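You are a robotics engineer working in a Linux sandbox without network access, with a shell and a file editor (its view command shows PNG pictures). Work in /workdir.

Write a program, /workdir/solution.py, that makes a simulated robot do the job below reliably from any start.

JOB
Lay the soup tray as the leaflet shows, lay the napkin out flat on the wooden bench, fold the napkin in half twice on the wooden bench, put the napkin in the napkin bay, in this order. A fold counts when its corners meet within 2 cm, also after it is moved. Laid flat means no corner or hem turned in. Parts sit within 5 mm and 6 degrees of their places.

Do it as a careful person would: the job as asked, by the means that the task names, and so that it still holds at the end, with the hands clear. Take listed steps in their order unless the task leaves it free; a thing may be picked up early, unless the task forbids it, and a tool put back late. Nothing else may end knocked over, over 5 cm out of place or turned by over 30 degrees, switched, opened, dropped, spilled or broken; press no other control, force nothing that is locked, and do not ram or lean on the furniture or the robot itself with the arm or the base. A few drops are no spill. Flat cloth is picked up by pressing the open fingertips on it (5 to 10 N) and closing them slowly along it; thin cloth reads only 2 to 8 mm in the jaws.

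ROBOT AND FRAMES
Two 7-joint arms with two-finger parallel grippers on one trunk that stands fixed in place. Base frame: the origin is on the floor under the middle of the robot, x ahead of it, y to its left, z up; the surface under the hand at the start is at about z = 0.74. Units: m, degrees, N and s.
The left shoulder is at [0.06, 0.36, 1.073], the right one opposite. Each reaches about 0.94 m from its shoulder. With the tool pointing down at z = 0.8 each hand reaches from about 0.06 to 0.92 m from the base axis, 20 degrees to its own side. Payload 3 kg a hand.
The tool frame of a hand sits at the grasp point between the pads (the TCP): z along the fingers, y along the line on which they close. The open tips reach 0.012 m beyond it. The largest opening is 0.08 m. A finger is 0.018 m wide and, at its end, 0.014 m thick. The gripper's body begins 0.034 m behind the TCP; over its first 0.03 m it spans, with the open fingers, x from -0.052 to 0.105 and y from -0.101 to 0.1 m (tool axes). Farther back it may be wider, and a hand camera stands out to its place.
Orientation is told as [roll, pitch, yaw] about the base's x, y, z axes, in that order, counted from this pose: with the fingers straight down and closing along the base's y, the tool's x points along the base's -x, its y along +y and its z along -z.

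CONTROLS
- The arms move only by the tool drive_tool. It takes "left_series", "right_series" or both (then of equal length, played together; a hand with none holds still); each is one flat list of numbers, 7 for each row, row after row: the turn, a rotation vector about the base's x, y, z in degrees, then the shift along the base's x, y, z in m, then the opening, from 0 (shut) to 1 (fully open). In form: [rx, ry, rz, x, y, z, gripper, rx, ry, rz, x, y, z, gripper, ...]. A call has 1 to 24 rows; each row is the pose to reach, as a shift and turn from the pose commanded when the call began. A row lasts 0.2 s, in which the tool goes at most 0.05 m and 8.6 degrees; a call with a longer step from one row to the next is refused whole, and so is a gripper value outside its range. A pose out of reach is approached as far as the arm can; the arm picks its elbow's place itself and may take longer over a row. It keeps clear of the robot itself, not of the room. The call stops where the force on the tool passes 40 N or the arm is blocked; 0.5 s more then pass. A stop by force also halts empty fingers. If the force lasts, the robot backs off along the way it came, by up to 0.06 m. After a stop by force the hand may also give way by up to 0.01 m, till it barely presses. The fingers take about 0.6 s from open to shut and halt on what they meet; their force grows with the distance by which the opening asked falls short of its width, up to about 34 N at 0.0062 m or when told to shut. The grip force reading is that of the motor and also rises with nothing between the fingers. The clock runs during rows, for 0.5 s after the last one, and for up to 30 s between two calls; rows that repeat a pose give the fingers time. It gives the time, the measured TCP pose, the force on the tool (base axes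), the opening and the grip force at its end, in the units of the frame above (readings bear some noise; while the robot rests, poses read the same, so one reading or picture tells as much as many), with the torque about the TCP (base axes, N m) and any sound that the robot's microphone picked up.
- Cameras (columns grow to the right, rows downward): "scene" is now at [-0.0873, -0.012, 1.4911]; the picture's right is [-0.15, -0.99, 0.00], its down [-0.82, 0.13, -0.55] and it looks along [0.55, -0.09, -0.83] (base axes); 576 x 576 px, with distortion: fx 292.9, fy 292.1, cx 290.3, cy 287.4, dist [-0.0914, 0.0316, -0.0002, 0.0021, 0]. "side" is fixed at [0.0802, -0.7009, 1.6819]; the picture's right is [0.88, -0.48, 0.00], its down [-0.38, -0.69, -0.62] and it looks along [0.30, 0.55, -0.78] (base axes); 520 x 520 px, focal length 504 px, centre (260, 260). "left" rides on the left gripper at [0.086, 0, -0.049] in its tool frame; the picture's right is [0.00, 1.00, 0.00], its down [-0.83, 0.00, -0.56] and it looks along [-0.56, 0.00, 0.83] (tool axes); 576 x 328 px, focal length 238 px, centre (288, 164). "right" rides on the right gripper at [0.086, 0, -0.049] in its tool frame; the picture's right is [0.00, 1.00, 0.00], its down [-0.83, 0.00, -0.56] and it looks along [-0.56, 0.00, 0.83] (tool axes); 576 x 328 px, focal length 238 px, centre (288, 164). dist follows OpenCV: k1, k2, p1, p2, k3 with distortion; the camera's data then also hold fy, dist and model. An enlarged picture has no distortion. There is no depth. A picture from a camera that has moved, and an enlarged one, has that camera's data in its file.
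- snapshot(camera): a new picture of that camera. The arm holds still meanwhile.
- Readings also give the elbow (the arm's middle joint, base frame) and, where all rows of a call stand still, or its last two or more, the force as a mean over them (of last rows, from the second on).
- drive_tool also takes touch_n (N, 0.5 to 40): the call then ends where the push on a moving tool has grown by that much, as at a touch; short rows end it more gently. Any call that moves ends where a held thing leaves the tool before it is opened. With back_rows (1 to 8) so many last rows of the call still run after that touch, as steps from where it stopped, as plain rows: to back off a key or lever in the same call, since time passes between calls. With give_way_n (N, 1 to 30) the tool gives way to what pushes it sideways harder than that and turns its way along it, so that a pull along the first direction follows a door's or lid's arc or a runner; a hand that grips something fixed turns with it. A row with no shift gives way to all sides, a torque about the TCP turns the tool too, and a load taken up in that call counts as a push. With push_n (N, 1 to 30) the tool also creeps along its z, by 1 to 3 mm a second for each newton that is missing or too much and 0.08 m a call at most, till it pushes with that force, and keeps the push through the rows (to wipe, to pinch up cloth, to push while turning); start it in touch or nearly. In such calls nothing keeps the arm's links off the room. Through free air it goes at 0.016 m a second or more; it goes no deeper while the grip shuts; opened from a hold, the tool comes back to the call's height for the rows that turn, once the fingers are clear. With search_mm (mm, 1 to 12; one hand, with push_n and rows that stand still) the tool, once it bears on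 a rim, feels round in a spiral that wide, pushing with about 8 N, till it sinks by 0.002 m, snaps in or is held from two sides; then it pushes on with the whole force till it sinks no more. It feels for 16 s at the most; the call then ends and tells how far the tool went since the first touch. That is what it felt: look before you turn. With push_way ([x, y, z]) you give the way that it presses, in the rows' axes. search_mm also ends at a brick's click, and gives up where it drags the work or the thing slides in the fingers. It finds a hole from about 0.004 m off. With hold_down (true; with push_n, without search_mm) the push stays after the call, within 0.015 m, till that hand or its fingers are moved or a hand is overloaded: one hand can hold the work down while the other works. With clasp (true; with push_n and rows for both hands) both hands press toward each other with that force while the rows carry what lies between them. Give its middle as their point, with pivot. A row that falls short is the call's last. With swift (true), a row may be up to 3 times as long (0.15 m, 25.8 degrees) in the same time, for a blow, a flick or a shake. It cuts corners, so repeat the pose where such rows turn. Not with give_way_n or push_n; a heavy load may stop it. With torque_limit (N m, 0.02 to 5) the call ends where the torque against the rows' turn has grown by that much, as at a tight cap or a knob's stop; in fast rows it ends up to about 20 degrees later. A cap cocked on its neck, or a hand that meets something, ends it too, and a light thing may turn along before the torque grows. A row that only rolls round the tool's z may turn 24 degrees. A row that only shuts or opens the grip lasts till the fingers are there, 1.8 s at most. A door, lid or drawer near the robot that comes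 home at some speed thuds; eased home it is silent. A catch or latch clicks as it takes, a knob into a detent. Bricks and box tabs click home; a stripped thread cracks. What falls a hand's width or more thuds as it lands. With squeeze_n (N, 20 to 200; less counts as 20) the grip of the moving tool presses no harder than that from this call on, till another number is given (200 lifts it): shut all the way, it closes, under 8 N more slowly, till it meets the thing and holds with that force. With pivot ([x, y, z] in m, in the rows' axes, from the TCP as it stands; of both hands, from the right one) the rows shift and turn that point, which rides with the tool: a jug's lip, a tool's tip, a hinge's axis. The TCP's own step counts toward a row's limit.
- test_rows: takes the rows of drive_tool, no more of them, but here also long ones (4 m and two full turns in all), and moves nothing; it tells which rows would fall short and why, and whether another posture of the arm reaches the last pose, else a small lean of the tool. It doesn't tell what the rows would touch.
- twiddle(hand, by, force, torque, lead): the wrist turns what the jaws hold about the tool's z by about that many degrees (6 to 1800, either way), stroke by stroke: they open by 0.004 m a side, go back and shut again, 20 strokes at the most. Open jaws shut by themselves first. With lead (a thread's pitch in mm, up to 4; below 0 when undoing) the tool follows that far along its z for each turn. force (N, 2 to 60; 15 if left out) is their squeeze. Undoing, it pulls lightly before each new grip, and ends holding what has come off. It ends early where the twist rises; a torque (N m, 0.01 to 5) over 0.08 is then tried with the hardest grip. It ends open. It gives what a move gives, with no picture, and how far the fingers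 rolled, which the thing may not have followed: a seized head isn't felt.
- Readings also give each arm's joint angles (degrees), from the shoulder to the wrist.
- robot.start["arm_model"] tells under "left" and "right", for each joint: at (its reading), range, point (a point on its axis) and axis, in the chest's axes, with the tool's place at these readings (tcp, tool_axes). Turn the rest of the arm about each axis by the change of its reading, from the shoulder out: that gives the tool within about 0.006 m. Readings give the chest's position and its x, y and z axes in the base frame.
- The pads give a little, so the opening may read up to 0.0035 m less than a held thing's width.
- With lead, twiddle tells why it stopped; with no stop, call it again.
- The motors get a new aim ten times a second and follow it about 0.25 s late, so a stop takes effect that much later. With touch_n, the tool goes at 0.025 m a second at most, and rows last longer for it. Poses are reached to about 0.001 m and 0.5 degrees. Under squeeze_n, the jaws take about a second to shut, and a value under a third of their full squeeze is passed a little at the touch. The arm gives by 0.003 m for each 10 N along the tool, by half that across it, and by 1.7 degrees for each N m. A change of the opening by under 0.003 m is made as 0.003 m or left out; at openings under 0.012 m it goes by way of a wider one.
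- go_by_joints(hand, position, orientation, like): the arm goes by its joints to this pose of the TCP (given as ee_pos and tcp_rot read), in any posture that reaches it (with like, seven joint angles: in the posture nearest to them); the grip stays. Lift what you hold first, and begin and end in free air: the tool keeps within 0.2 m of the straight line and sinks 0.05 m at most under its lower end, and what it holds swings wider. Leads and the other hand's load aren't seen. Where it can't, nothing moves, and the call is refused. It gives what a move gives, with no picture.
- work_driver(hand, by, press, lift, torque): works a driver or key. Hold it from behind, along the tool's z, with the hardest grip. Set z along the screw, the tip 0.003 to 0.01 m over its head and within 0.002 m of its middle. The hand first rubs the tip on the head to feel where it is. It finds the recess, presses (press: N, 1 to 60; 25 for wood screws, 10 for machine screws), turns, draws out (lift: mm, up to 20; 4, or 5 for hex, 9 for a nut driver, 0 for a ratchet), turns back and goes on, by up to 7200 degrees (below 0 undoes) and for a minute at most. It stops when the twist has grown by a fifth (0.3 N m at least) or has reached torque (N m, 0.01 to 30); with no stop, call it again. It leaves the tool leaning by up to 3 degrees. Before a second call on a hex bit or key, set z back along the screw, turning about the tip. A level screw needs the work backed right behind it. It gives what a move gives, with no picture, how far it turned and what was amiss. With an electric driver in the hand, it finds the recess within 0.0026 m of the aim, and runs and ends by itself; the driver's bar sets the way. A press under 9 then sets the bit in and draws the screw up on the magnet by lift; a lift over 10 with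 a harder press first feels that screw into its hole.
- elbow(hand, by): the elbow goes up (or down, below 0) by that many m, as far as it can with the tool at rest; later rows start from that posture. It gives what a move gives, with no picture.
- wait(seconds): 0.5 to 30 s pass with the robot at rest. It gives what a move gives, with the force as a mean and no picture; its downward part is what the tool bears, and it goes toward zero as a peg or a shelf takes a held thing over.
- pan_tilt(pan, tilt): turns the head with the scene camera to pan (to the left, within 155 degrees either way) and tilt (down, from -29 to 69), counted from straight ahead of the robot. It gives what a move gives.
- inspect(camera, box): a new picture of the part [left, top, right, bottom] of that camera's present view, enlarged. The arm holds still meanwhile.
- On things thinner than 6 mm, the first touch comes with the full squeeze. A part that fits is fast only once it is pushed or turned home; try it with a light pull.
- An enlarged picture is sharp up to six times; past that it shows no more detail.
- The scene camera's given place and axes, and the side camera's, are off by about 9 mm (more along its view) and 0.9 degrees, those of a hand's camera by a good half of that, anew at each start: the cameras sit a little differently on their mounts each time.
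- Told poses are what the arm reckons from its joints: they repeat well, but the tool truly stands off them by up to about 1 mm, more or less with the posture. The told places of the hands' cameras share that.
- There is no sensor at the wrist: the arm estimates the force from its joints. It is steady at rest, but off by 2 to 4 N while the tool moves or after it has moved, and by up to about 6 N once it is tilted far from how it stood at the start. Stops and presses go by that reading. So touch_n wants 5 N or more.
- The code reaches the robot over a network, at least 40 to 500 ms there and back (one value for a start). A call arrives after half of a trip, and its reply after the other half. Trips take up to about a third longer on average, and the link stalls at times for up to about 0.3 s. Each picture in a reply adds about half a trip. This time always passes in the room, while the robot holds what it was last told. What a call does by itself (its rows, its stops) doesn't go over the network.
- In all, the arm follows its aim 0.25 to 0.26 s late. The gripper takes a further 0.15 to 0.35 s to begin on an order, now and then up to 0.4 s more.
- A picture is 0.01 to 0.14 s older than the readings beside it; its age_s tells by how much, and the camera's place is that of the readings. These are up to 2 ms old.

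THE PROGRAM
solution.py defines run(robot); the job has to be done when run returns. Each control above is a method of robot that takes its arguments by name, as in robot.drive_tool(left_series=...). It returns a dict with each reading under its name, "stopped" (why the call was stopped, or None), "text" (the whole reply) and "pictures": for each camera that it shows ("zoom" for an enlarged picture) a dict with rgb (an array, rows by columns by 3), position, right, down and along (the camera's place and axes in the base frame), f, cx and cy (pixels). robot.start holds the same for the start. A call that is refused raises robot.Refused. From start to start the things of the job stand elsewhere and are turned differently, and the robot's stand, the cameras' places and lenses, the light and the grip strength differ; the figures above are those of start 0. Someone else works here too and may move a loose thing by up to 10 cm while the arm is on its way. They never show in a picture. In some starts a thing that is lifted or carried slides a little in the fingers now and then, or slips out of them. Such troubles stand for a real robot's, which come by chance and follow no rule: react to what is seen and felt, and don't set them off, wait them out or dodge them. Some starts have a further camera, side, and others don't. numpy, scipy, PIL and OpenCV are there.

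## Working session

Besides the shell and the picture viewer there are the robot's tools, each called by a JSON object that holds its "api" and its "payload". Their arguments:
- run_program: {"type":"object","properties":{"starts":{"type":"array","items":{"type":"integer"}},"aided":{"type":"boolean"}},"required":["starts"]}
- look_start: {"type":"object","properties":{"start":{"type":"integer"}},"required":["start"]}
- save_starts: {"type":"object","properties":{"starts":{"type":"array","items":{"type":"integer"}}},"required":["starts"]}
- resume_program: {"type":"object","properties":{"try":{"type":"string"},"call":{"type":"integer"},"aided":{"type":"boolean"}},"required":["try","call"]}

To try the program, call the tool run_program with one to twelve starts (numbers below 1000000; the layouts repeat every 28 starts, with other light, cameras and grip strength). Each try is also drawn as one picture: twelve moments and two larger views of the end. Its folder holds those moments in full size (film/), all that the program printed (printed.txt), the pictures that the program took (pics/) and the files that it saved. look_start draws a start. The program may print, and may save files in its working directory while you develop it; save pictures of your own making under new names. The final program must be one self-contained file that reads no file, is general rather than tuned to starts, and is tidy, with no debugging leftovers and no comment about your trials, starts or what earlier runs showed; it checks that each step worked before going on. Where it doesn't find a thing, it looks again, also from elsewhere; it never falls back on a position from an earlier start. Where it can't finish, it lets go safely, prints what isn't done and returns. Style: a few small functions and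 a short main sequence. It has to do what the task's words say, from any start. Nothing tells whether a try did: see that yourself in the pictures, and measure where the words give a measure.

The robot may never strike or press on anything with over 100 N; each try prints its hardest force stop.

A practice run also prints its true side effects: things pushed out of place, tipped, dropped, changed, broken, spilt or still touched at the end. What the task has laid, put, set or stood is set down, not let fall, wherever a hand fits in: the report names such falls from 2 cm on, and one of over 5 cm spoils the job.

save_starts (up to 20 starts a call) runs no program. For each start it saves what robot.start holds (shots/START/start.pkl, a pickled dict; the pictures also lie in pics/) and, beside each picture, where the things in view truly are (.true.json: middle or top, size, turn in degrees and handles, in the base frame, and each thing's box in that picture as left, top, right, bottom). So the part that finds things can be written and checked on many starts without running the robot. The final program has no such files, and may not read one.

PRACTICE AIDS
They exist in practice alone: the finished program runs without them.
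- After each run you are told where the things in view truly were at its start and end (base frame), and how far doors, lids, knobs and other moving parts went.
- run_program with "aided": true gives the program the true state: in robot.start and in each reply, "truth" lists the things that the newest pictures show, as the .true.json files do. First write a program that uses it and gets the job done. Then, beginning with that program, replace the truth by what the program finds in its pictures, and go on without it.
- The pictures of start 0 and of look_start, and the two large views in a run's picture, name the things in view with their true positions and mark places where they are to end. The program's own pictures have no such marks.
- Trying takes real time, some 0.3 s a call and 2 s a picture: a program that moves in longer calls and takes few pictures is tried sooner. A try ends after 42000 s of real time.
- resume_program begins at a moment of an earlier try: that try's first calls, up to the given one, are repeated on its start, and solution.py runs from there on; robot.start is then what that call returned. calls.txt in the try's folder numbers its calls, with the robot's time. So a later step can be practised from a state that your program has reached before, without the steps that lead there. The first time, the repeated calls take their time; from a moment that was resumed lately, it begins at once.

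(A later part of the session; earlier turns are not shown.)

```bash
cd /workdir && cat part/70_napkin.py part/80_holding.py
```

```text
# ---------------------------------------------------------------- seeing the napkin

SIDE, PIXEL = 0.30, 0.001


class Sheet:
    """The napkin as seen from straight above. Its outline runs anticlockwise, in steps of 4 mm."""

    def __init__(self, view, middle, z):
        self.view, self.corner = view, np.asarray(middle[:2]) - 0.4
        tint, free = (ground(view, image, z, self.corner, (800, 800), PIXEL) for image in (view.tint, view.free))
        self.white = ramp(tint[..., 0], 0.8, 0.2).astype(np.float32)
        red = cv2.morphologyEx(np.uint8((tint[..., 0] > 0.4) & (tint[..., 1] < 0.05)) & free, cv2.MORPH_OPEN, np.ones((3, 3)))
        cloth = (tint[..., 0] - 2 * tint[..., 1] > 0.36) & cv2.dilate(red, disc(0.014)) & free
        cloth = cv2.morphologyEx(cloth, cv2.MORPH_CLOSE, disc(0.014))
        rim = max(cv2.findContours(cloth, cv2.RETR_EXTERNAL, cv2.CHAIN_APPROX_NONE)[0], key=cv2.contourArea, default=np.zeros((1, 1, 2), int))
        self.mask = cv2.fillPoly(np.zeros_like(cloth), [rim], 1)
        self.share = self.mask.sum() * (PIXEL / SIDE) ** 2
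        self.whole = not (cv2.dilate(self.mask, disc(0.008)) > free).any()
        rim = gaussian_filter1d(self.corner + PIXEL * rim[:, 0, ::-1], 2.5, axis=0, mode="wrap")
        run = np.r_[0, np.cumsum(np.linalg.norm(np.diff(rim, axis=0), axis=1))]
        self.outline = np.array([np.interp(np.arange(0, run[-1] + 1e-6, 0.004), run, rim[:, k]) for k in (0, 1)]).T
        self.inward = unit(np.roll(self.outline, -2, 0) - np.roll(self.outline, 2, 0))[:, ::-1] * [-1, 1]
        self.middle = (self.outline.min(0) + self.outline.max(0)) / 2

    def sample(self, image, xy):
        return map_coordinates(image, np.moveaxis((xy - self.corner) / PIXEL, -1, 0), order=1)

    def hems(self):
        """How much each place of the outline is a hem: red at first, with a white line running along behind."""
        depths = np.arange(0.008, 0.043, 0.002)
        inward = unit(gaussian_filter1d(self.inward, 2, axis=0, mode="wrap"))
        across = self.sample(self.white * self.mask, self.outline[:, None] + depths[:, None] * inward[:, None])
        across = uniform_filter1d(across, 10, axis=0, mode="wrap")
        return ramp(across[:, depths > 0.024].max(1) - across[:, depths < 0.021].max(1), 0.2, 0.5)

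    def grain(self):
        """How much each place of the outline runs along the lines of the pattern."""
        dx, dy = np.gradient(cv2.GaussianBlur(self.white, (0, 0), 2)) * cv2.erode(self.mask, disc(0.012))
        size, bearing = np.hypot(dx, dy), 4 * np.arctan2(dy, dx)
        total, cos, sin = (self.sample(cv2.GaussianBlur(size * part, (0, 0), 12), self.outline + 0.02 * self.inward)
                           for part in (1, np.cos(bearing), np.sin(bearing)))
        bearing = 4 * np.arctan2(*gaussian_filter1d(self.inward, 3, axis=0, mode="wrap").T[::-1])
        return ramp((cos * np.cos(bearing) + sin * np.sin(bearing)) / (total + 1e-6), 0.1, 0.5)

    def tips(self):
        """The square corners of the outline that look like the napkin's own: {place in the outline: point}."""
        outline, depths, tips = self.outline, np.arange(0.006, 0.058, 0.002), {}
        lines = [np.exp(-((depths - margin) / 0.005) ** 2) for margin in np.arange(0.024, 0.043, 0.003)]
        jut = ((np.roll(outline, 8, 0) / 2 + np.roll(outline, -8, 0) / 2 - outline) * self.inward).sum(1)
        for k in np.flatnonzero((jut > 0.012) & (jut == maximum_filter1d(jut, 11, mode="wrap"))):
            ahead, behind = (outline[(k + way * np.array([3, 7, 12])) % len(outline)] for way in (1, -1))
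            a, b = unit(ahead[2] - ahead[0]), unit(behind[2] - behind[0])
            if 55 < angle(a, b) < 125:
                point = ahead[1] + a * np.linalg.solve(np.c_[a, -b], behind[1] - ahead[1])[0]
                white = self.sample(self.white * self.mask, point + depths[:, None, None] * a + depths[:, None] * b)
                if max(np.corrcoef(white.ravel(), np.maximum.outer(p, q).ravel())[0, 1] for p in lines for q in lines) > 0.62:
                    tips[k] = point
        return tips

    def corner_near(self, xy, ways):
        """The corner about here between the edges that face these two ways, or None."""
        axes = towards(np.array(ways)).T
        near = (self.outline - xy) @ axes.T
        near = near[abs(near).max(1) < 0.08]
        tip = near[near.sum(1).argmax()] if len(near) else np.ones(2)
        return xy + near[np.linalg.norm(near - tip, axis=1) < 0.009].max(0) @ axes if abs(tip).max() < 0.05 else None

    def corners(self, line):
        """The corners of the quadrangle that fits the outline, anticlockwise; the first side runs about along line."""
        slope = -cv2.minAreaRect(np.float32(self.outline * [1000, -1000]))[2]
        slope += 90 * round((line - slope) / 90)
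        lines = []
        for a in slope + np.arange(0, 360, 90):
            along, depth = (self.outline @ np.array([towards(a), towards(a + 90)]).T).T
            along, depth = ramp(along, along.min(), along.max()), ramp(depth, depth.min(), depth.max())
            side = self.outline[(abs(along - 0.5) < 0.36) & (depth < 0.4)]
            dx, dy, x, y = cv2.fitLine(np.float32(side * 1000), cv2.DIST_HUBER, 2, 0.01, 0.01)[:, 0]
            lines.append(np.cross([x / 1000, y / 1000, 1], [dx, dy, 0]))
        crossings = np.cross(np.roll(lines, 1, axis=0), lines)
        return crossings[:, :2] / crossings[:, 2:]


def look_at_napkin(bench, xy, span=0.42):
    """The napkin as the left camera shows it from above, sought from this place on."""
    for place in (xy, (0.75, bench.left - 0.2), (0.45, bench.left - 0.22), bench.tray, (0.8, bench.left - 0.25)):
        for _ in range(5):
            yaw, slant = (30, 5) if place[1] < -0.05 else (0, np.clip((place[0] - 0.55) * 120, 0, 30))
            view = bench.view("left", place[:2] + 0.1 * span * towards(yaw), span, yaw, slant)
            sheet = Sheet(view.without(bench.pieces), place, FLOOR if bench.is_on_tray(place) else BENCH + 0.001)
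            note_sheet(sheet)  # DEV
            if sheet.share < 0.06:
                break
            if sheet.whole and distance(sheet.middle, place) < 0.12:
                return sheet
            place, span = sheet.middle + 0.5 * (not sheet.whole) * (sheet.middle - place[:2]), min(span + 0.03, 0.5)
        else:
            return sheet
    raise Unfinished("the napkin was not found")


# ---------------------------------------------------------------- handling the napkin

# The fingers, opened by GAPE, gather a pleat that is PLEAT wide, FOOT from the hem and INSET from the corner.
GAPE, PLEAT, FOOT, INSET = 0.046, 0.038, 0.019, 0.011
PUSH, FIRM_PUSH = 9, 16
DROP = SIDE - PLEAT - FOOT
HANG = DROP + 0.035
STANDBY = (np.array([0.38, -0.18, 1.03]), tool(60))


def fingertips(xy, z, rotation, way=0, tilt=0):
    """The pose with the fingertips z above this place of the bench and the hand leant by tilt towards way."""
    rotation = turn(at(towards(way + 90), 0), tilt) @ rotation
    return at(xy, BENCH + z) - 0.012 * rotation[:, 2], rotation


class Hold:
    """Both hands at a hem, half a span from its middle. line runs from right to left hand, way out over the hem."""

    def __init__(self, middle, line, side, half):
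        self.middle, self.line, self.side, self.half, self.way = np.asarray(middle), line, side, half, line + 90 * side
        self.ends = dict(zip(HANDS, middle + half * np.outer([1, -1], towards(line))))

    @classmethod
    def between(cls, a, b, inset=0.0):
        """The hold on the hem from a to b that has the cloth on its left."""
        line = (heading(b - a) + 22) % 180 - 22
        return cls((a + b) / 2, line, -np.sign(towards(line) @ (b - a)), distance(a, b) / 2 - inset)

    def to(self, middle, line):
        return Hold(middle, line, self.side, self.half)

    def wider(self, by):
        return Hold(self.middle, self.line, self.side, self.half + by)

    def corners(self):
        return dict(zip(HANDS, self.middle + (self.half + INSET) * np.outer([1, -1], towards(self.line))))

    def poses(self, out=0.0, z=0.0, tilt=0, opening=0.0):
        """The inner fingers behind the pleat, or so far out from there. The hands lean apart for room and reach."""
        poses = {}
        for hand, outward in zip(HANDS, (self.line, self.line + 180)):
            xy = self.ends[hand] + (out + opening / 2 - PLEAT - FOOT) * towards(self.way)
            lean = max(15 * ramp(self.half, 0.11, 0.06), 20 * ramp(distance(xy, SHOULDER[hand]), 0.765, 0.83),
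                       22 * ramp(self.half, 0.125, 0.09) * ramp(self.line, 85, 60) * (z > 0.085))
            pose = fingertips(xy - 0.009 * min(lean / 10, 1) * towards(outward), z + 0.009 * np.sin(np.radians(lean)),
                              tool(outward + 180, -lean), self.way, tilt)
            poses[hand] = eased(hand, *pose) if z > 0.05 else pose
        return poses

    def astride(self, z, tilt=0):
        """The open fingers over the place of the pleat."""
        return self.poses((PLEAT - GAPE) / 2, z, tilt, GAPE)

    def __str__(self):  # DEV
        return _fmt((self.middle, float(self.line), int(self.side), self.half))  # DEV


def awkwardness(relief, poses):
    """The cost of these poses by room, by reach, and by how near the right hand is to the left shoulder."""
    cost = 0
    for hand, (position, rotation) in poses.items():
        strained = strain(hand, position, rotation)
        cost += relief.crowding(hand_points(GAPE) @ rotation.T + position) + 1.5 * strained ** 2 + 40 * max(strained - 0.9, 0)
    return cost + (150 * max(0.34 - off_left_shoulder(*poses["right"]), 0) if "right" in poses else 0)


def off_left_shoulder(position, rotation):
    return min(distance(position - back * rotation[:, 2], SHOULDER["left"]) for back in (0, 0.207))


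def effort(relief, poses):
    """The cost of pressing in these poses; near its shoulder the left arm judders when it presses."""
    return awkwardness(relief, poses) + (150 * max(0.475 - off_left_shoulder(*poses["left"]), 0) if "left" in poses else 0)


def crossing(hold, out=0.0):
    """The cost of the right arm's coming near the left one, with the hands so far out from this hold."""
    x, y = hold.middle + (out - PLEAT - FOOT) * towards(hold.way)
    excess = [(y - 0.26 - 0.0042 * hold.line) / 0.025, (x - 0.56 - 0.006 * hold.line) / 0.03, (20 - hold.line) / 20, (hold.line - 120) / 20]
    return np.sum(np.maximum(excess, 0) ** 2)


def hold_effort(relief, hold):
    return effort(relief, hold.astride(0.008)) + crossing(hold)


def hang_effort(hold, out):
    """The cost of holding the napkin up so far out from this hold."""
    stretched = max(stretch(hand, *pose) for hand, pose in hold.poses(out, HANG).items())
    return 40 * max(stretched - 0.75, 0) + crossing(hold, out) / 2


def is_free(bench, relief, points, margin):
    """Whether all these places are on the bare bench."""
    on_bench = (points[:, 0] > bench.front + margin) & (points[:, 1] < bench.left - margin)
    return on_bench.all() and relief.grown[(-1, *cells(points))].max() < BENCH + 0.005


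def creases(corners):
    """The holds that pinch the flat napkin up along one of its two middle lines, to be drawn out to either side."""
    middles = (corners + np.roll(corners, -1, 0)) / 2
    holds = [Hold.between(middles[k], middles[k - 2], INSET) for k in range(4)]
    return [hold.to(hold.middle + (FOOT + PLEAT / 2) * towards(hold.way), hold.line) for hold in holds]


def survey(bench):
    """The places where the napkin can be spread: for each, by the way that a hem faces, its cost, its hold and the cost of halving it."""
    relief, squares = bench.relief(), []
    points = box((-0.155, -0.155, 0), (0.155, 0.155, 0), 0.03)
    for x, y, slope in itertools.product(np.arange(0.18, 0.4, 0.025), np.arange(0.18, 0.46, 0.025), range(0, 90, 10)):
        middle = np.array([bench.front + x, bench.left - y])
        if is_free(bench, relief, on_tray([*middle, slope], points), 0.015):
            corners = middle + SIDE / 2 ** 0.5 * towards(slope - 45 + np.arange(0, 360, 90)).T
            hems = [Hold.between(corners[k], corners[k - 3], INSET) for k in range(4)]
            halving = [hold_effort(relief, hold) for hold in creases(corners)[:2]]
            squares.append({slope + 90 * k: (hold_effort(relief, hem), hem, halving[k % 2]) for k, hem in enumerate(hems)})
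    require(squares, "there is no room on the bench for the napkin")
    return squares


def holding(arms):
    return [hand for hand in HANDS if 0.0006 < arms.width(hand) < 0.012 and arms.opening[hand] == 0]


def hover(bench, poses, opening):
    """Bring the hands to these poses from above, one after the other and each in its natural posture."""
    arms, middle = bench.arms, np.mean([position for position, _ in poses.values()], axis=0)
    for hand, (position, rotation) in poses.items():
        above = eased(hand, at(position + 0.05 * unit(position - middle), BENCH + 0.17), rotation)
        bench.travel(hand, *above, opening)
        arms.repose(hand, *above)
    lower = {hand: (at(position, max(position[2], BENCH + 0.06)), rotation) for hand, (position, rotation) in poses.items()}
    require(not arms.go(lower, poses, hold=1), "the hands cannot get to the napkin")


def press(arms, hands):
    """Let the fingertips sink from just above the cloth till they bear on it."""
    for rows, push in ((5, 7), (3, PUSH), (3, PUSH), (3, PUSH), (3, PUSH)):
        before = [arms.pose(hand)[0][2] for hand in hands]
        require(not arms.go({hand: () for hand in hands}, rows=rows, push_n=push), "the fingers met something hard")
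        if push == PUSH and all(z - arms.pose(hand)[0][2] < 0.0015 or arms.state[hand + "_contact_force"][2] > 7 for z, hand in zip(before, hands)):
            return


def work_fingers(arms, hands, opening, outward, push=PUSH):
    """Open or close the fingers slowly while they press; with outward, only the finger on that side moves."""
    goal = {}
    for hand in hands:
        position, rotation = arms.pose(hand)
        goal[hand] = position + (opening - arms.opening[hand]) / 2 * (rotation[:2, 1] @ outward) * rotation[:, 1], None, opening
    arms.go(goal, rows=10, hold=2 * (opening > 0.012), push_n=push)


def pinch(arms, hands, outward):
    """Press the open fingertips on the cloth, close them slowly along it and grip what they have gathered."""
    press(arms, hands)
    work_fingers(arms, hands, 0.008, outward)
    arms.go({hand: (arms.pose(hand)[0] + 0.001 * UP, None, 0.0) for hand in hands}, hold=2)
    if any(arms.state[hand + "_grip_force"] < 15 for hand in hands):
        arms.go({hand: (arms.pose(hand)[0] + 0.002 * UP,) for hand in hands}, hold=3)
    if weak := [hand for hand in holding(arms) if arms.state[hand + "_grip_force"] < 8]:
        arms.go({hand: (None, None, 0.014) for hand in weak}, hold=1)
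        arms.go({hand: (None, None, 0.0) for hand in weak}, hold=4)
        note("WEAK", weak, [arms.state[hand + "_grip_force"] for hand in weak])  # DEV
    note_cloth(arms, "pinched")  # DEV
    arms.misses = 0 if holding(arms) == list(hands) else arms.misses + 1
    if arms.misses and len(hands) == 2:
        press(arms, hands)
        work_fingers(arms, hands, GAPE, outward)
    require(not arms.misses, "the fingers missed the napkin")


def withdraw(bench):
    """Set down any cloth that is still held, open the fingers, and take the hands up and the right one away."""
    arms, relief, held = bench.arms, bench.relief(), holding(bench.arms)
    if held:
        poses = {hand: arms.pose(hand) for hand in held}
        drop = -max(relief.rise(hand_points(GAPE) @ r.T + p)[1] for p, r in poses.values()) - 0.006
        arms.go({hand: (position - max(drop, 0) * UP,) for hand, (position, _) in poses.items()}, step=0.03)
        arms.go({hand: (None, None, 0.03) for hand in held}, rows=3)
    low = {hand: arms.pose(hand) for hand in HANDS if arms.pose(hand)[0][2] < BENCH + 0.12}
    if low:
        arms.go(*({hand: (at(position, BENCH + heights[hand]) - 0.02 * rotation[:, 2],) for hand, (position, rotation) in low.items()}
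                  for heights in ({"left": 0.08, "right": 0.08}, {"left": 0.17, "right": 0.11})), rows=2)
    if arms.pose("right")[0][1] > STANDBY[0][1] + 0.02:
        bench.travel("right", *STANDBY)


def aim_at_corners(bench, hold):
    """The hold on the two corners that the hands' cameras show about at those of this one."""
    corners = [Sheet(bench.look(hand), xy, BENCH + 0.001).corner_near(xy, (hold.way, heading(xy - hold.middle)))
               for hand, xy in hold.corners().items()]
    note_corners(hold, corners)  # DEV
    require(all(corner is not None for corner in corners), "the napkin's corners are not where they should be")
    return Hold((corners[0] + corners[1]) / 2, heading(corners[0] - corners[1]), hold.side, distance(*corners) / 2 - INSET)


def take(arms, hold, outward):
    """Pinch up a pleat with both hands; after a miss, with more weight on one finger or the other."""
    tilt = (0, 0.7, -0.7)[arms.misses % 3]
    require(not arms.go(hold.astride(0.012, tilt), hold=1), "the hands cannot get to the napkin")
    pinch(arms, HANDS, outward)


def carry(arms, hold, end, out, height):
    """Turn the hold till the arms do not cross, lift the napkin to this height, and bring it so far out from this end."""
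    way = [hold.poses(z=0.04)]
    if hold.line < (55 if height > 0.2 else 35):
        pivot = hold.ends["right"] + 0.3 * (end.middle - hold.middle)
        way += [hold.to(pivot + hold.half * towards(line), line).poses(z=0.09) for line in np.linspace(hold.line, 60, 4)[1:]]
        hold = hold.to(pivot + hold.half * towards(60), 60)
    start = hold.to(hold.middle - (height - 0.2) * 0.7 * towards(hold.way), hold.line)
    shift = end.middle + out * towards(end.way) - start.middle
    shares = np.linspace(0, 1, int(max(abs(end.line - start.line) / 15, np.linalg.norm(shift) / 0.08)) + 2)
    way += [end.to(start.middle + s * shift, start.line + s * (end.line - start.line)).poses(z=height) for s in shares]
    if arms.go(*way, step=0.04, hold=2) and holding(arms) == list(HANDS):
        arms.go(way[-1], step=0.04)
    note_cloth(arms, "hang")  # DEV
    if holding(arms) != list(HANDS) or max(distance(arms.pose(hand)[0], way[-1][hand][0]) for hand in HANDS) > 0.025:
        arms.go(start.poses(z=min(arms.pose("left")[0][2] - BENCH, height)), step=0.04)
        raise Unfinished("the napkin could not be carried")


def draw_taut(arms, end, out):
    """Move the hands apart till the hem between them is taut. Returns the hold with that span."""
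    def span(poses):
        return distance(*(position for position, _ in poses))

    wide = end.wider(min(0.03, SIDE / 2 - INSET + 0.008 - end.half))
    arms.go(wide.poses(out, HANG), step=0.0015, touch_n=5)
    note("taut", end.half, (span(map(arms.pose, HANDS)) - span(end.poses(out, HANG).values())) / 2, arms.state["stopped"] is not None)  # DEV
    return wide.wider((span(map(arms.pose, HANDS)) - span(wide.poses(out, HANG).values())) / 2 - 0.001)


def set_down(arms, end):
    """Set the held hem down with its foot outwards, step back with the inner fingers, and draw the pleat flat with the outer ones."""
    way, outward = [(-0.008, 0.032, -20), (0, 0.022, -20), (0, 0.011, -20), (0, 0.007, 5)], towards(end.way)
    stopped = arms.go(*(end.poses(*step) for step in way), step=0.02, hold=1)
    require(not stopped and holding(arms) == list(HANDS), "the napkin could not be set down")
    press(arms, HANDS)
    work_fingers(arms, HANDS, 0.036, -outward)
    level = {hand: (arms.pose(hand)[0] + at(0.001 * outward, -0.002), rotation) for hand, (_, rotation) in end.poses().items()}
    arms.go(level, rows=3, hold=3, push_n=FIRM_PUSH)
    work_fingers(arms, HANDS, 0.078, outward, FIRM_PUSH)
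    note_snap(arms, "opened", end)  # DEV
```

```bash
cd /workdir && cat part/82_spreading.py part/90_main.py
```

```text
# ---------------------------------------------------------------- spreading the napkin

# A lay by two hands begins SWEEP behind its end, so that the lower hem is brushed along the bench.
SWEEP = DROP + 0.06


def sides_of(corners):
    return np.linalg.norm(np.roll(corners, -1, 0) - corners, axis=1)


def flaws(sheet):
    """How far each corner of the nearly flat napkin falls short, and the worst of its flaws, where 1 is the limit."""
    corners, hems = sheet.corners(90), sheet.hems()
    apart = np.linalg.norm(corners[:, None] - sheet.outline, axis=2)
    tucked = 1 - uniform_filter1d(np.where(apart.min(0) > 0.035, hems, 1), 12, mode="wrap").min()
    notch = (((np.roll(sheet.outline, 7, 0) + np.roll(sheet.outline, -7, 0)) / 2 - sheet.outline) * -sheet.inward).sum(1).max()
    note("flat?", sheet.share, sides_of(corners), apart.min(1), hems.mean(), tucked, notch)  # DEV
    return apart.min(1), max((1.02 - sheet.share) / 0.04, (SIDE - sides_of(corners).min()) / 0.013, apart.min(1).max() / 0.011,
                             tucked / 0.55, notch / 0.005, (1 - hems.mean()) / 0.1)


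def snug(sheet, hold):
    """The hold, moved across its line till each hand is at the edge of the cloth."""
    depths, inward = np.arange(-0.012, 0.03, 0.001), -towards(hold.way)
    left, right = (xy + depths[sheet.sample(sheet.mask, xy + depths[:, None] * inward).argmax()] * inward for xy in hold.ends.values())
    return Hold((left + right) / 2, hold.line + (heading(left - right) - hold.line + 180) % 360 - 180, hold.side, distance(left, right) / 2)


def choose_hold(bench, sheet, failed, last):
    """The best hold on one hem: wide, at corners, and rather not on the hem that was held last.

    Returns it and the ways, counted from its line, that the corners in it face; or None.
    """
    relief, points, count = bench.relief(), sheet.outline.copy(), len(sheet.outline)
    is_tip = np.zeros(count, bool)
    for k, point in sheet.tips().items():
        points[np.arange(k - 2, k + 3) % count], is_tip[np.arange(k - 2, k + 3) % count] = point, True
    first, steps = (index.ravel() for index in np.mgrid[0:count, 36:min(count // 2, 82) + 1])
    final = (first + steps) % count
    a, b = points[first], points[final]
    chords, along = np.linalg.norm(b - a, axis=1), unit(b - a)
    inward = along[:, ::-1] * [-1, 1]
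    sums = np.cumsum(np.tile(np.maximum(sheet.hems(), 0.65 * sheet.grain()), 2))
    score = ramp((sums[first + steps - 5] - sums[first + 5]) / (steps - 10), 0.35, 0.9)
    score *= (0.004 * steps < 1.04 * chords) & (chords < 1.03 * SIDE)
    for end, index, way in ((a, first, 1), (b, final, -1)):
        score *= (unit(points[(index + 6 * way) % count] - end) * way * along).sum(1) > 0.93
        for depth in (0.012, PLEAT + FOOT + 0.008):
            score *= sheet.sample(sheet.mask, end + 0.008 * way * along + depth * inward) > 0
    score *= chords + 0.07 * is_tip[first] * (is_tip[final] | (along @ towards(68) > 0)) + 0.07 * is_tip[final]
    if last is not None:
        score *= np.where(inward @ towards(last.way) < -0.8, 0.55, 1)
    for hold in failed:
        score *= (np.linalg.norm((a + b) / 2 - hold.middle, axis=1) > 0.025) | (abs(chords / 2 - INSET - hold.half) > 0.02)
    best, seen = (0.035, None), set()
    for k in np.argsort(-score)[:np.count_nonzero(score)]:
        if score[k] > best[0] and (key := (first[k] // 3, final[k] // 3)) not in seen:
            seen.add(key)
            hold = Hold.between(a[k], b[k], INSET)
            if is_free(bench, relief, np.array([a[k], b[k]]), 0.005) and (value := score[k] * (1 - hold_effort(relief, hold) / 16)) > best[0]:
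                best = value, (snug(sheet, hold), [90 + 90 * side * hold.side for side, index in ((-1, first[k]), (1, final[k])) if is_tip[index]])
    note("choice", best[0], best[1] and (str(best[1][0]), best[1][1], hold_effort(relief, best[1][0])), is_tip.sum() // 5)  # DEV
    return best[1]


def plan_lay(relief, squares, hold, corners):
    """Where this hold is to end, so that the hem wanted next is within reach: that at a held corner, if only one is held."""
    options, wide = [], hold.half > 0.12
    places = [(np.cos(np.radians(corners[0])), 0), (0, 5), (-1, 8)] if len(corners) == 1 else [(0, 0), (-1, 3)]
    for hems in squares:
        for way, (cost, hem, halving) in hems.items():
            folding = min(halving, hems[(way + 90) % 360][2] + 6)
            beside = min(hems[round(hem.line + a) % 360][0] for a in corners or (0, 180))
            later = 0.25 * min(hems[(way + 180) % 360][0], 12) + 0.5 * min(folding, 20) if wide else 0.6 * min(beside, 16)
            for shift, extra in places[:1 if wide else 3] if hem.side == hold.side and cost < 25 else ():
                end = hold.to(hem.middle + shift * (hem.half - hold.half) * towards(hem.line), hem.line)
                options.append((hold_effort(relief, end) + hang_effort(end, -SWEEP) + later + extra, end))
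    require(options, "there is no room on the bench for the napkin")
    note("ends", [(str(e), c) for c, e in [min(options, key=lambda option: option[0])]])  # DEV
    return min(options, key=lambda option: option[0])[1]


def lay_by_two(bench, squares, hold, corners):
    """Lift the napkin by its hem and draw it out on the bench. Returns where that hem lies now."""
    arms, end = bench.arms, plan_lay(bench.relief(), squares, hold, corners)
    if len(corners) == 2 and hold.half > 0.125:
        hover(bench, hold.wider(-0.025).astride(0.08), GAPE)
        hold = aim_at_corners(bench, hold)
        end = hold.to(end.middle, end.line)
    else:
        hover(bench, hold.astride(0.045), GAPE)
    take(arms, hold, towards(hold.way))
    carry(arms, hold, end, -SWEEP, HANG)
    end = draw_taut(arms, end, -SWEEP)
    slope = [(0.015 - SWEEP, DROP - 0.005)] + [(-0.015 - 1.05 * (z - 0.02), z) for z in np.linspace(DROP - 0.02, 0.05, 4)]
    require(not arms.go(*(end.poses(*step) for step in slope), step=0.035), "the napkin could not be drawn out")
    set_down(arms, end)
    return end


def plan_kite(bench):
    """The place and the way to which one hand best draws the napkin, so that both can then take a hem beside its head."""
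    def cost(kite):
        head, way = kite
        right, left = head - 0.28 * towards(way + np.array([20, -20])).T
        hems = [Hold.between(right, head, 0.03), Hold.between(head, left, 0.03)]
        return sum(min(hold_effort(relief, hem), 20) for hem in hems) + effort(relief, {"left": fingertips(head, 0.01, tool(way - 90))})

    relief, shape = bench.relief(), np.array([(0.03, 0), (-0.25, 0.11), (-0.25, -0.11), (-0.33, -0.08), (-0.39, 0)])
    kites = [(np.array([x, bench.left - y]), way) for x in np.arange(0.5, 0.8, 0.03) for y in np.arange(0.05, 0.3, 0.03) for way in range(30, 90, 10)]
    kites = [(head, way) for head, way in kites if is_free(bench, relief, on_tray([*head, way], shape), 0.01)]
    require(kites, "there is no room on the bench for the napkin")
    note("kite", min(kites, key=cost), min(map(cost, kites)))  # DEV
    return min(kites, key=cost)


def choose_pinch(bench, sheet, shunned):
    """The left hand's pose for a pinch at a corner of the cloth, or else at its edge, but on the tray in its middle."""
    def cost(option):
        xy, extra, (position, rotation) = option
        return (effort(relief, {"left": (position - 0.008 * UP, rotation)}) + extra - 10 * distance(xy, sheet.middle)
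                + sum(8 * ramp(distance(xy, place), 0.16, 0.04) for place in shunned))

    relief, tips, options = bench.relief(), sheet.tips(), []
    places = [(sheet.outline[k] + 0.028 * sheet.inward[k], 4 * (k not in tips)) for k in [*tips, *range(0, len(sheet.outline), 6)]]
    if bench.is_on_tray(sheet.middle):
        places = [(sheet.middle + 0.02 * towards(a), 0) for a in range(0, 360, 45)]
    for xy, extra in places:
        if sheet.sample(sheet.mask, xy + 0.012 * towards(np.arange(0, 360, 60)).T).all() and xy[0] > bench.front + 0.03 and xy[1] < bench.left - 0.03:
            z, bearing = 0.016 + 0.008 * bench.is_on_tray(xy), heading(xy - SHOULDER["left"][:2])
            options += [(xy, extra + abs(lean) / 20, fingertips(xy, z, tool(bearing + yaw, lean)))
                        for yaw, lean in ((0, 0), (-60, 0), (-120, 0), (60, 0), (0, -12), (0, -20), (-170, 20), (-170, 30))]
    require(options, "the napkin lies where it cannot be picked up")
    note("by one", min(map(cost, options)), min(options, key=cost)[:2])  # DEV
    return min(options, key=cost)[2]


def lay_by_one(bench, pose, head, way):
    """Lift the napkin with the left hand and draw it out along way, up to the place for its head."""
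    arms, length = bench.arms, 0.39
    hover(bench, {"left": pose}, 0.04)
    pinch(arms, ["left"], np.zeros(2))
    middle = head - length / 2 * towards(way)
    lift = [(pose[0] + (length + 0.03 if bench.is_on_tray(pose[0]) else 0.1) * UP, pose[1]),
            (at(pose[0][:2] + 0.3 * (middle - pose[0][:2]), BENCH + length + 0.05), pose[1])]
    slope = [fingertips(head - z * towards(way), z, tool(way - 90)) for z in (length + 0.02, 0.3, 0.2, 0.1, 0.008)]
    stopped = arms.go(*({"left": eased("left", *step)} for step in lift + slope[:1]), step=0.04, hold=2)
    require(not stopped and not arms.go(*({"left": eased("left", *step)} for step in slope[1:]), step=0.04), "the napkin could not be carried")
    press(arms, ["left"])
    work_fingers(arms, ["left"], 0.04, np.zeros(2))


def stroke_out(bench, corner, gap, outward):
    """Hold the napkin down with one finger, and with the other stroke out its corner, which falls short by gap."""
    relief, xy = bench.relief(), corner - (min(2 * gap, 0.06) + 0.027) * outward
    options = [{hand: fingertips(xy, 0.02, tool(heading(outward) + a, lean))} for lean in (0, -12, 12) for hand in HANDS for a in (-90, 90)]
    poses = min(options, key=lambda poses: max(effort(relief, poses), 1))
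    note("stroke", corner, gap, list(poses), effort(relief, poses))  # DEV
    require(effort(relief, poses) < 8, "the napkin's corner is out of reach")
    if "right" in poses:
        bench.rest("left")
    hover(bench, poses, 0.014)
    press(bench.arms, list(poses))
    work_fingers(bench.arms, list(poses), 0.078, outward)


def spread(bench, squares, near):
    """Lay the napkin out again and again, each time by a longer stretch of hem, till it lies flat.

    Returns it and the hold on the hem that was laid last, if any.
    """
    (head, way), holds, shunned, last, most, stalled, stroked = plan_kite(bench), [], [], None, 0, 0, False
    for tries in range(50):
        sheet = look_at_napkin(bench, near)
        gaps, worst = flaws(sheet) if sheet.share > 0.9 else (np.zeros(4), np.inf)
        if worst < 1 + 0.4 * ramp(tries, 14, 30) and min(hold_effort(bench.relief(), hold) for hold in creases(sheet.corners(90))) < 14:
            return sheet, last
        require(_D["sim"] < _D.get("limit", 1e9), "out of practice time")  # DEV
        most, stalled = (sheet.share, 0) if sheet.share > most + 0.05 else (most, stalled + (not holds))
        stroked = not stroked and sheet.share > 0.96 and 0.011 < gaps.max() < 0.042
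        choice = choose_hold(bench, sheet, holds[:-2], last) if stalled < (10 if sheet.share > 0.8 else 4) else None
        try:
            if stroked:
                corner, near = sheet.corners(90)[gaps.argmax()], sheet.middle
                stroke_out(bench, corner, gaps.max(), unit(corner - sheet.corners(90).mean(0)))
            elif choice:
                holds.append(choice[0])
                end = lay_by_two(bench, squares, *choice)
                holds, shunned, last, near = [], [], end, end.middle - SIDE / 2 * towards(end.way)
            else:
                pose = choose_pinch(bench, sheet, shunned)
                shunned.append(pose[0])
                lay_by_one(bench, pose, head, way)
                holds, shunned, last, near, most = [], [head], None, head - 0.16 * towards(way), 0
        except Unfinished as trouble:
            note("TROUBLE", trouble)  # DEV
            near = sheet.middle
        withdraw(bench)
    raise Unfinished("the napkin could not be laid flat")


# ---------------------------------------------------------------- the job

def look_round(bench):
    """Find the tray with each hand's camera, the bench's edges, the leaflet and the tableware."""
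    bench.rest("right")
    bench.find_tray("left")
    bench.find_edges()
    bench.rest("left")
    bench.find_tray("right")
    bench.find_leaflet()
    bench.find_pieces(WARE)


def stand_clear(bench):
    """Set down whatever is still held and take both hands away."""
    arms = bench.arms
    if bench.held:
        descend(arms, "right", at(arms.pose("right")[0], BENCH + 0.012), arms.pose("right")[1])
        let_go(arms, min(WIDTHS[bench.held.kind] + 0.009, FULLY_OPEN))
        bench.held = None
    for step in (withdraw, lambda bench: bench.rest("right"), lambda bench: bench.rest("left")):
        with contextlib.suppress(Unfinished):
            step(bench)


def run(robot):
    bench = Bench(Arms(robot))
    steps = [(look_round, "find the things"), (lay_tray, "lay the tray"),
             (serve_napkin, "lay the napkin flat, fold it twice and put it in its bay"), (check_tray, "check the tray once more")]
    try:
        while steps:
            steps[0][0](bench)
            note_step(bench, steps[0][1])  # DEV
            steps.pop(0)
    except (Unfinished, robot.Refused) as trouble:
        print(f"Stopped, because {trouble}. Not done:", "; ".join(name for _, name in steps))
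    stand_clear(bench)
```

```bash
cd /workdir && cat part/85_folding.py; cat dev/full_run.py
```

```text
# ---------------------------------------------------------------- folding the napkin

# A folded napkin is taken by its faces where it juts out over the bench's left edge, ASIDE from its corners.
JUT, ASIDE = 0.025, 0.066
KNOB = dict(aside=0.045)  # DEV
# The way of the fold from hanging free to lying: how far it is from its end, how high, and how far the hands lean.
DRAPE = [(0.2, 0.17, 0), (0.18, 0.135, 15), (0.13, 0.105, 35), (0.07, 0.06, 38), (0.04, 0.035, 38), (0, 0.035, 38)]


def drape(end):
    return [end.poses(PLEAT + FOOT - back, z, tilt) for back, z, tilt in DRAPE]


def plan_fold(bench, corners, last):
    """The middle line by which the flat napkin is best taken, rather the one that halves the hem held last, and where it is to end."""
    def cost(end):
        middle = end.middle - SIDE / 4 * towards(end.way)
        is_clear = is_free(bench, relief, on_tray([*middle, end.way], box((-0.09, -0.155, 0), (0.085, 0.155, 0), 0.03)), 0.008)
        sliding = effort(relief, {"left": fingertips(middle + 0.08 * towards(end.line), 0.014, tool(0))})
        return (max(awkwardness(relief, poses) for poses in drape(end)) + crossing(end, PLEAT + FOOT) / 2 + sliding
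                + abs(end.line - 90) / 4 + 8 * (bench.left - middle[1]) + 100 * (not is_clear))

    relief, holds = bench.relief(), creases(corners)
    hold = min(holds, key=lambda hold: hold_effort(relief, hold) + (6 * (towards(hold.line) @ towards(last.line)) ** 2 if last else 0))
    ends = [Hold((x, bench.left - y), line, side, hold.half) for x in np.arange(0.42, 0.68, 0.02) for y in np.arange(0.17, 0.33, 0.03)
            for line in (70, 80, 90) for side in (-1, 1)]
    end = min(ends, key=cost)
    note("fold 1", str(hold), hold_effort(relief, hold), str(end), cost(end), "last", str(last))  # DEV
    return next(other for other in holds if other.side == end.side and abs(other.line - hold.line) < 1), end


def fold_once(bench, sheet, last):
    """Lift the flat napkin by its middle line and lay it down with both halves together.

    Returns the strip and the way that its open edge faces.
    """
    arms, (hold, end) = bench.arms, plan_fold(bench, sheet.corners(90), last)
    hover(bench, hold.astride(0.045), GAPE)
    take(arms, hold, np.zeros(2))
    carry(arms, hold, end, PLEAT + FOOT - DRAPE[0][0], DRAPE[0][1])
    stopped = arms.go(*drape(end)[1:], step=0.02, hold=1)
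    note_cloth(arms, "draped")  # DEV
    require(not stopped and holding(arms) == list(HANDS), "the napkin could not be laid down folded")
    let_slip(bench, {hand: position - 0.03 * rotation[:, 2] for hand, (position, rotation) in drape(end)[-1].items()})
    strip = look_at_napkin(bench, end.middle - SIDE / 4 * towards(end.way), 0.3)
    note("strip", sides_of(strip.corners(end.line)), strip.share)  # DEV
    note_fold(1)  # DEV
    require(np.all(abs(sides_of(strip.corners(end.line)) - [SIDE, SIDE / 2, SIDE, SIDE / 2]) < 0.014), "the first fold is not even")
    return strip, end.way + 180


def slide(bench, start, end, spin, yaw=0):
    """Press the open left fingertips on the napkin and draw it along, turning it by spin."""
    arms = bench.arms
    hover(bench, {"left": fingertips(start, 0.014 + 0.01 * bench.is_on_tray(start), tool(yaw - spin / 2))}, 0.05)
    press(arms, ["left"])
    z = arms.pose("left")[0][2]
    arms.go({"left": (at(end, z), tool(yaw + spin / 2))}, rows=int(max(distance(start, end) / 0.012, abs(spin) / 4)) + 1, hold=2, push_n=7)
    withdraw(bench)


def bring_to_edge(bench, sheet, way):
    """Slide the napkin till its side that faces way juts out. Returns its corners, those of that side first and as if level."""
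    corners = sheet.corners(way + 90)
    lengths = sides_of(corners)[[3, 1], None]
    for _ in range(6):
        along = unit((corners[:2] - corners[:1:-1]).sum(0))
        corners[:2] = corners[:1:-1] + lengths * along
        front, spin = corners[:2].mean(0), (270 - heading(along)) % 360 - 180
        note("edge", front[1] - bench.left, spin, corners)  # DEV
        if abs(front[1] - bench.left - JUT) < 0.005 and abs(spin) < 7:
            return corners
        start = front - 0.07 * along
        end = np.array([np.clip(start[0], 0.53, 0.6), bench.left + JUT - 0.07])
        slide(bench, start, end, spin)
        corners = look_at_napkin(bench, end + [0, 0.07 - lengths.mean() / 2], 0.2 + lengths.mean() / 2.3).corners(180)
    raise Unfinished("the napkin could not be brought to the bench's edge")


def take_by_faces(bench, corners, side, aside):
    """Grip the drooping side from below and above, near its far (side 1) or near corner. Returns where the fingertips are."""
    arms, along = bench.arms, unit((corners[:2] - corners[:1:-1]).sum(0))
    way, xy = heading(along), corners[int(side < 0)] + side * aside * unit(corners[1] - corners[0])
    xy += along * (bench.left + 0.0025 - xy[1]) / along[1]

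    def jaws(out, z, opening):
        return {"left": (*fingertips(xy + (out - opening / 4) * along, z + 0.433 * opening, tool(way - 90), way, 60), opening)}

    bench.travel("left", *jaws(0.08, 0.07, 0.07)["left"])
    require(not arms.go(jaws(0.06, -0.034, 0.07), jaws(0, -0.034, 0.07), step=0.03, hold=1), "the hand cannot get to the bench's edge")
    arms.go(jaws(0, -0.002, 0.04), jaws(0, 0, 0.008), rows=4)
    arms.shut(["left"])
    note_snap(arms, "face", None, ["left"])  # DEV
    require(holding(arms) == ["left"], "the fingers missed the napkin")
    return xy


def let_slip(bench, away):
    """Open the fingers wide under the napkin's edge and draw each hand away to its position."""
    bench.arms.go({hand: (None, None, GAPE) for hand in away}, rows=4, hold=2)
    note_cloth(bench.arms, "open")  # DEV
    bench.arms.go({hand: (position,) for hand, position in away.items()}, step=0.012, hold=1)
    withdraw(bench)


def fold_again(bench, strip, side):
    """Take the strip's left end by its faces and roll it over onto its right end."""
    arms, corners = bench.arms, bring_to_edge(bench, strip, 90)
    start, back = take_by_faces(bench, corners, side, ASIDE), unit((corners[:1:-1] - corners[:2]).sum(0))
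    way, end = heading(back), 2 * (corners.mean(0) - start) @ back - 0.01
    arc = [fingertips(start + run * back, z, tool(way + 90), way, tilt) for run, z, tilt in (
        (0.01, 0.02, -56), (0.04, 0.05, -25), (0.09, 0.07, 10), (0.14, 0.07, 35), (0.2, 0.055, 40), (end, 0.035, 40))]
    note("arc", bench.relief().crowding(hand_points(GAPE) @ arc[-1][1].T + arc[-1][0]))  # DEV
    stopped = arms.go(*({"left": pose} for pose in arc), step=0.02, hold=1)
    note_snap(arms, "turned", None, ["left"])  # DEV
    require(not stopped and holding(arms) == ["left"], "the napkin could not be turned over")
    let_slip(bench, {"left": arc[-1][0] - 0.03 * arc[-1][1][:, 2]})
    quarter = look_at_napkin(bench, corners.mean(0) + SIDE / 4 * back, 0.26)
    note("quarter", sides_of(quarter.corners(90)), quarter.share)  # DEV
    note_fold(2)  # DEV
    require(np.all(abs(sides_of(quarter.corners(90)) - SIDE / 2) < 0.017), "the second fold is not even")
    return quarter


def plan_bay(bench, hang, aside):
    """The poses that lay the napkin into the bay and leave it; it hangs so far below the fingers, so far to one side."""
    def poses(way, yaw, tilt):
        end = on_tray(bench.tray, BAY) + (hang - SIDE / 4 - 0.01) * towards(way) + 0.75 * aside * towards(yaw)
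        steps = [(-hang - 0.008, 0.27), (-hang - 0.008, hang + 0.02), (-hang, hang - 0.002), (-hang / 2 + 0.012, hang / 2 + 0.022),
                 (0, 0.025 + max(tilt, 0) / 2000), (0.045, 0.055)]
        return [fingertips(end + run * towards(way), z + FLOOR - BENCH, tool(yaw), way, tilt) for run, z in steps]

    def cost(option):
        way = poses(*option)
        strained = max(strain("left", *pose) for pose in way[1:])
        crowding = max(relief.crowding(hand_points(GAPE) @ rotation.T + position) for position, rotation in way[2:])
        return crowding + 1.5 * strained ** 2 + 40 * max(strained - 0.9, 0) + (40 - option[2]) / 8

    relief = bench.relief()
    options = [(way, way + a, tilt) for way in bench.tray[2] + np.arange(0, 360, 90) for a in (-90, 90) for tilt in (40, 33, 26, 18, 10, 0, -12)]
    note("bay", min(options, key=cost), min(map(cost, options)))  # DEV
    return poses(*min(options, key=cost))


def put_in_bay(bench, quarter, side):
    """Take the folded napkin by its faces next to its corners, and lay it into the bay."""
    arms, corners = bench.arms, bring_to_edge(bench, quarter, 90 - 90 * side)
    bench.follow_tray("left", bench.view("left", bench.tray, 0.34, heading(at(bench.tray, 0) - SHOULDER["left"]), 10))
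    start = take_by_faces(bench, corners, side, KNOB["aside"])
    way = heading((corners[:2] - corners[:1:-1]).sum(0))
    poses = plan_bay(bench, (start - corners[2:].mean(0)) @ towards(way), (start - corners.mean(0)) @ towards(way - 90))
    lift = [fingertips(start - back * towards(way), z, tool(way - 90), way, tilt) for back, z, tilt in ((0.005, 0.03, 50), (0.08, 0.12, 15), (0.12, 0.27, 0))]
    arms.go(*({"left": pose} for pose in lift), step=0.025)
    bench.travel("left", *eased("left", *poses[0]))
    note_cloth(arms, "over bay")  # DEV
    stopped = arms.go({"left": poses[1]}, step=0.035, hold=3) or arms.go(*({"left": pose} for pose in poses[2:-1]), step=0.015, hold=1)
    note_snap(arms, "in bay", None, ["left"])  # DEV
    require(not stopped and holding(arms) == ["left"], "the napkin could not be carried")
    let_slip(bench, {"left": poses[-1][0]})


def settle_in_bay(bench):
    """See that the napkin lies folded within the bay; slide it in where it rests on a wall."""
    middle, relief = on_tray(bench.tray, BAY), bench.relief()
    for _ in range(4):
        sheet = look_at_napkin(bench, middle, 0.26)
        corners, reach = sheet.corners(bench.tray[2]), abs(in_tray(bench.tray, sheet.outline) - BAY).max()
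        note("laid", sides_of(corners), reach)  # DEV
        note_fold(3)  # DEV
        note_quarter(bench, corners)  # DEV
        require(reach < 0.15 and 0.11 < sides_of(corners).min() and sides_of(corners).max() < 0.185, "the napkin did not come to lie well in its bay")
        if reach < 0.106:
            return
        yaw = min(range(-120, 61, 15), key=lambda yaw: sum(effort(relief, {"left": fingertips(xy, 0.012, tool(yaw))}) for xy in (middle, sheet.middle)))
        spin = (bench.tray[2] - heading(corners[1] - corners[0] + corners[2] - corners[3]) + 180) % 360 - 180
        slide(bench, corners.mean(0), middle, spin, yaw)
    raise Unfinished("the napkin is not in its bay")


def serve_napkin(bench):
    """Spread, fold and put away the napkin; whatever does not come out well is begun anew."""
    squares, near = survey(bench), (0.8, bench.left - 0.2)
    bench.travel("right", *STANDBY)
    for _ in range(6):
        sheet, last = spread(bench, squares, near)
        note_fold(0)  # DEV
        try:
            strip, way = fold_once(bench, sheet, last)
            side = np.sign(towards(way)[0])
            bench.rest("right")
            put_in_bay(bench, fold_again(bench, strip, side), side)
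            settle_in_bay(bench)
            return bench.rest("left")
        except Unfinished as trouble:
            note("TROUBLE", trouble)  # DEV
            withdraw(bench)
            near = sheet.middle
    raise Unfinished("the napkin could not be folded evenly")
def start_no(robot):
    return _STARTS.get(tuple(float(x) for x in np.round(robot.start['left_ee_pos'],3)),0)
_run,_stand,_look,_put=run,stand_clear,look_at_napkin,put_in_bay
def look_at_napkin(bench,xy,span=0.42):
    sheet=_look(bench,xy,span)
    if span<0.35 and sheet.share<0.35:
        p=sheet.view.project(np.c_[sheet.outline,np.full(len(sheet.outline),BENCH+.005)]); a,b=p.min(0)-12,p.max(0)+12
        with contextlib.suppress(Exception): bench.arms.look('left',[int(max(a[0],0)),int(max(a[1],0)),int(min(b[0],576)),int(min(b[1],328))]); note('  zoom',_D['n'])
    return sheet
def put_in_bay(*a):
    _D['c']+=1; KNOB['aside']=(0.045,0.03,0.06)[_D['c']%3]; note('aside',KNOB['aside'])
    return _put(*a)
def stand_clear(bench):
    note('JOB END t=%d'%_D['sim'])
    try:
        while _D['sim']<_D['limit']-330 and bench.pieces and not bench.held and bench.left:
            serve_napkin(bench); note('DONE t=%d'%_D['sim'])
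    except Unfinished as trouble: note('UNFINISHED',trouble)
    _stand(bench)
def run(robot):
    _D['watch']=True; _D['limit']=1900; s=start_no(robot); _D['snaps']=('in bay',); _D['c']=s
    note('start',s)
    robot.pan_tilt(pan=10,tilt=52)
    try: _run(robot); note('END')
    except Exception:
        import traceback; note('CRASH',traceback.format_exc())
_STARTS={(0.496, 0.175, 1.02): 0, (0.518, 0.177, 1.041): 1, (0.601, 0.231, 1.052): 2, (0.539, 0.196, 1.068): 3, (0.577, 0.224, 1.039): 4, (0.5, 0.152, 0.999): 5, (0.602, 0.341, 1.073): 6, (0.406, 0.056, 1.067): 7, (0.508, 0.179, 1.046): 8, (0.632, 0.28, 1.065): 9, (0.546, 0.287, 1.076): 10, (0.437, 0.278, 1.038): 11, (0.613, 0.281, 1.048): 12, (0.541, 0.272, 1.045): 13, (0.594, 0.186, 0.999): 14, (0.601, 0.212, 1.014): 15, (0.477, 0.274, 1.029): 16, (0.605, 0.242, 1.035): 17, (0.596, 0.336, 0.978): 18, (0.629, 0.187, 1.016): 19, (0.54, 0.174, 1.031): 20, (0.581, 0.255, 1.047): 21, (0.65, 0.253, 1.061): 22, (0.619, 0.213, 0.978): 23, (0.637, 0.162, 1.003): 24, (0.577, 0.165, 1.036): 25, (0.564, 0.221, 0.999): 26, (0.492, 0.18, 1.069): 27}
```

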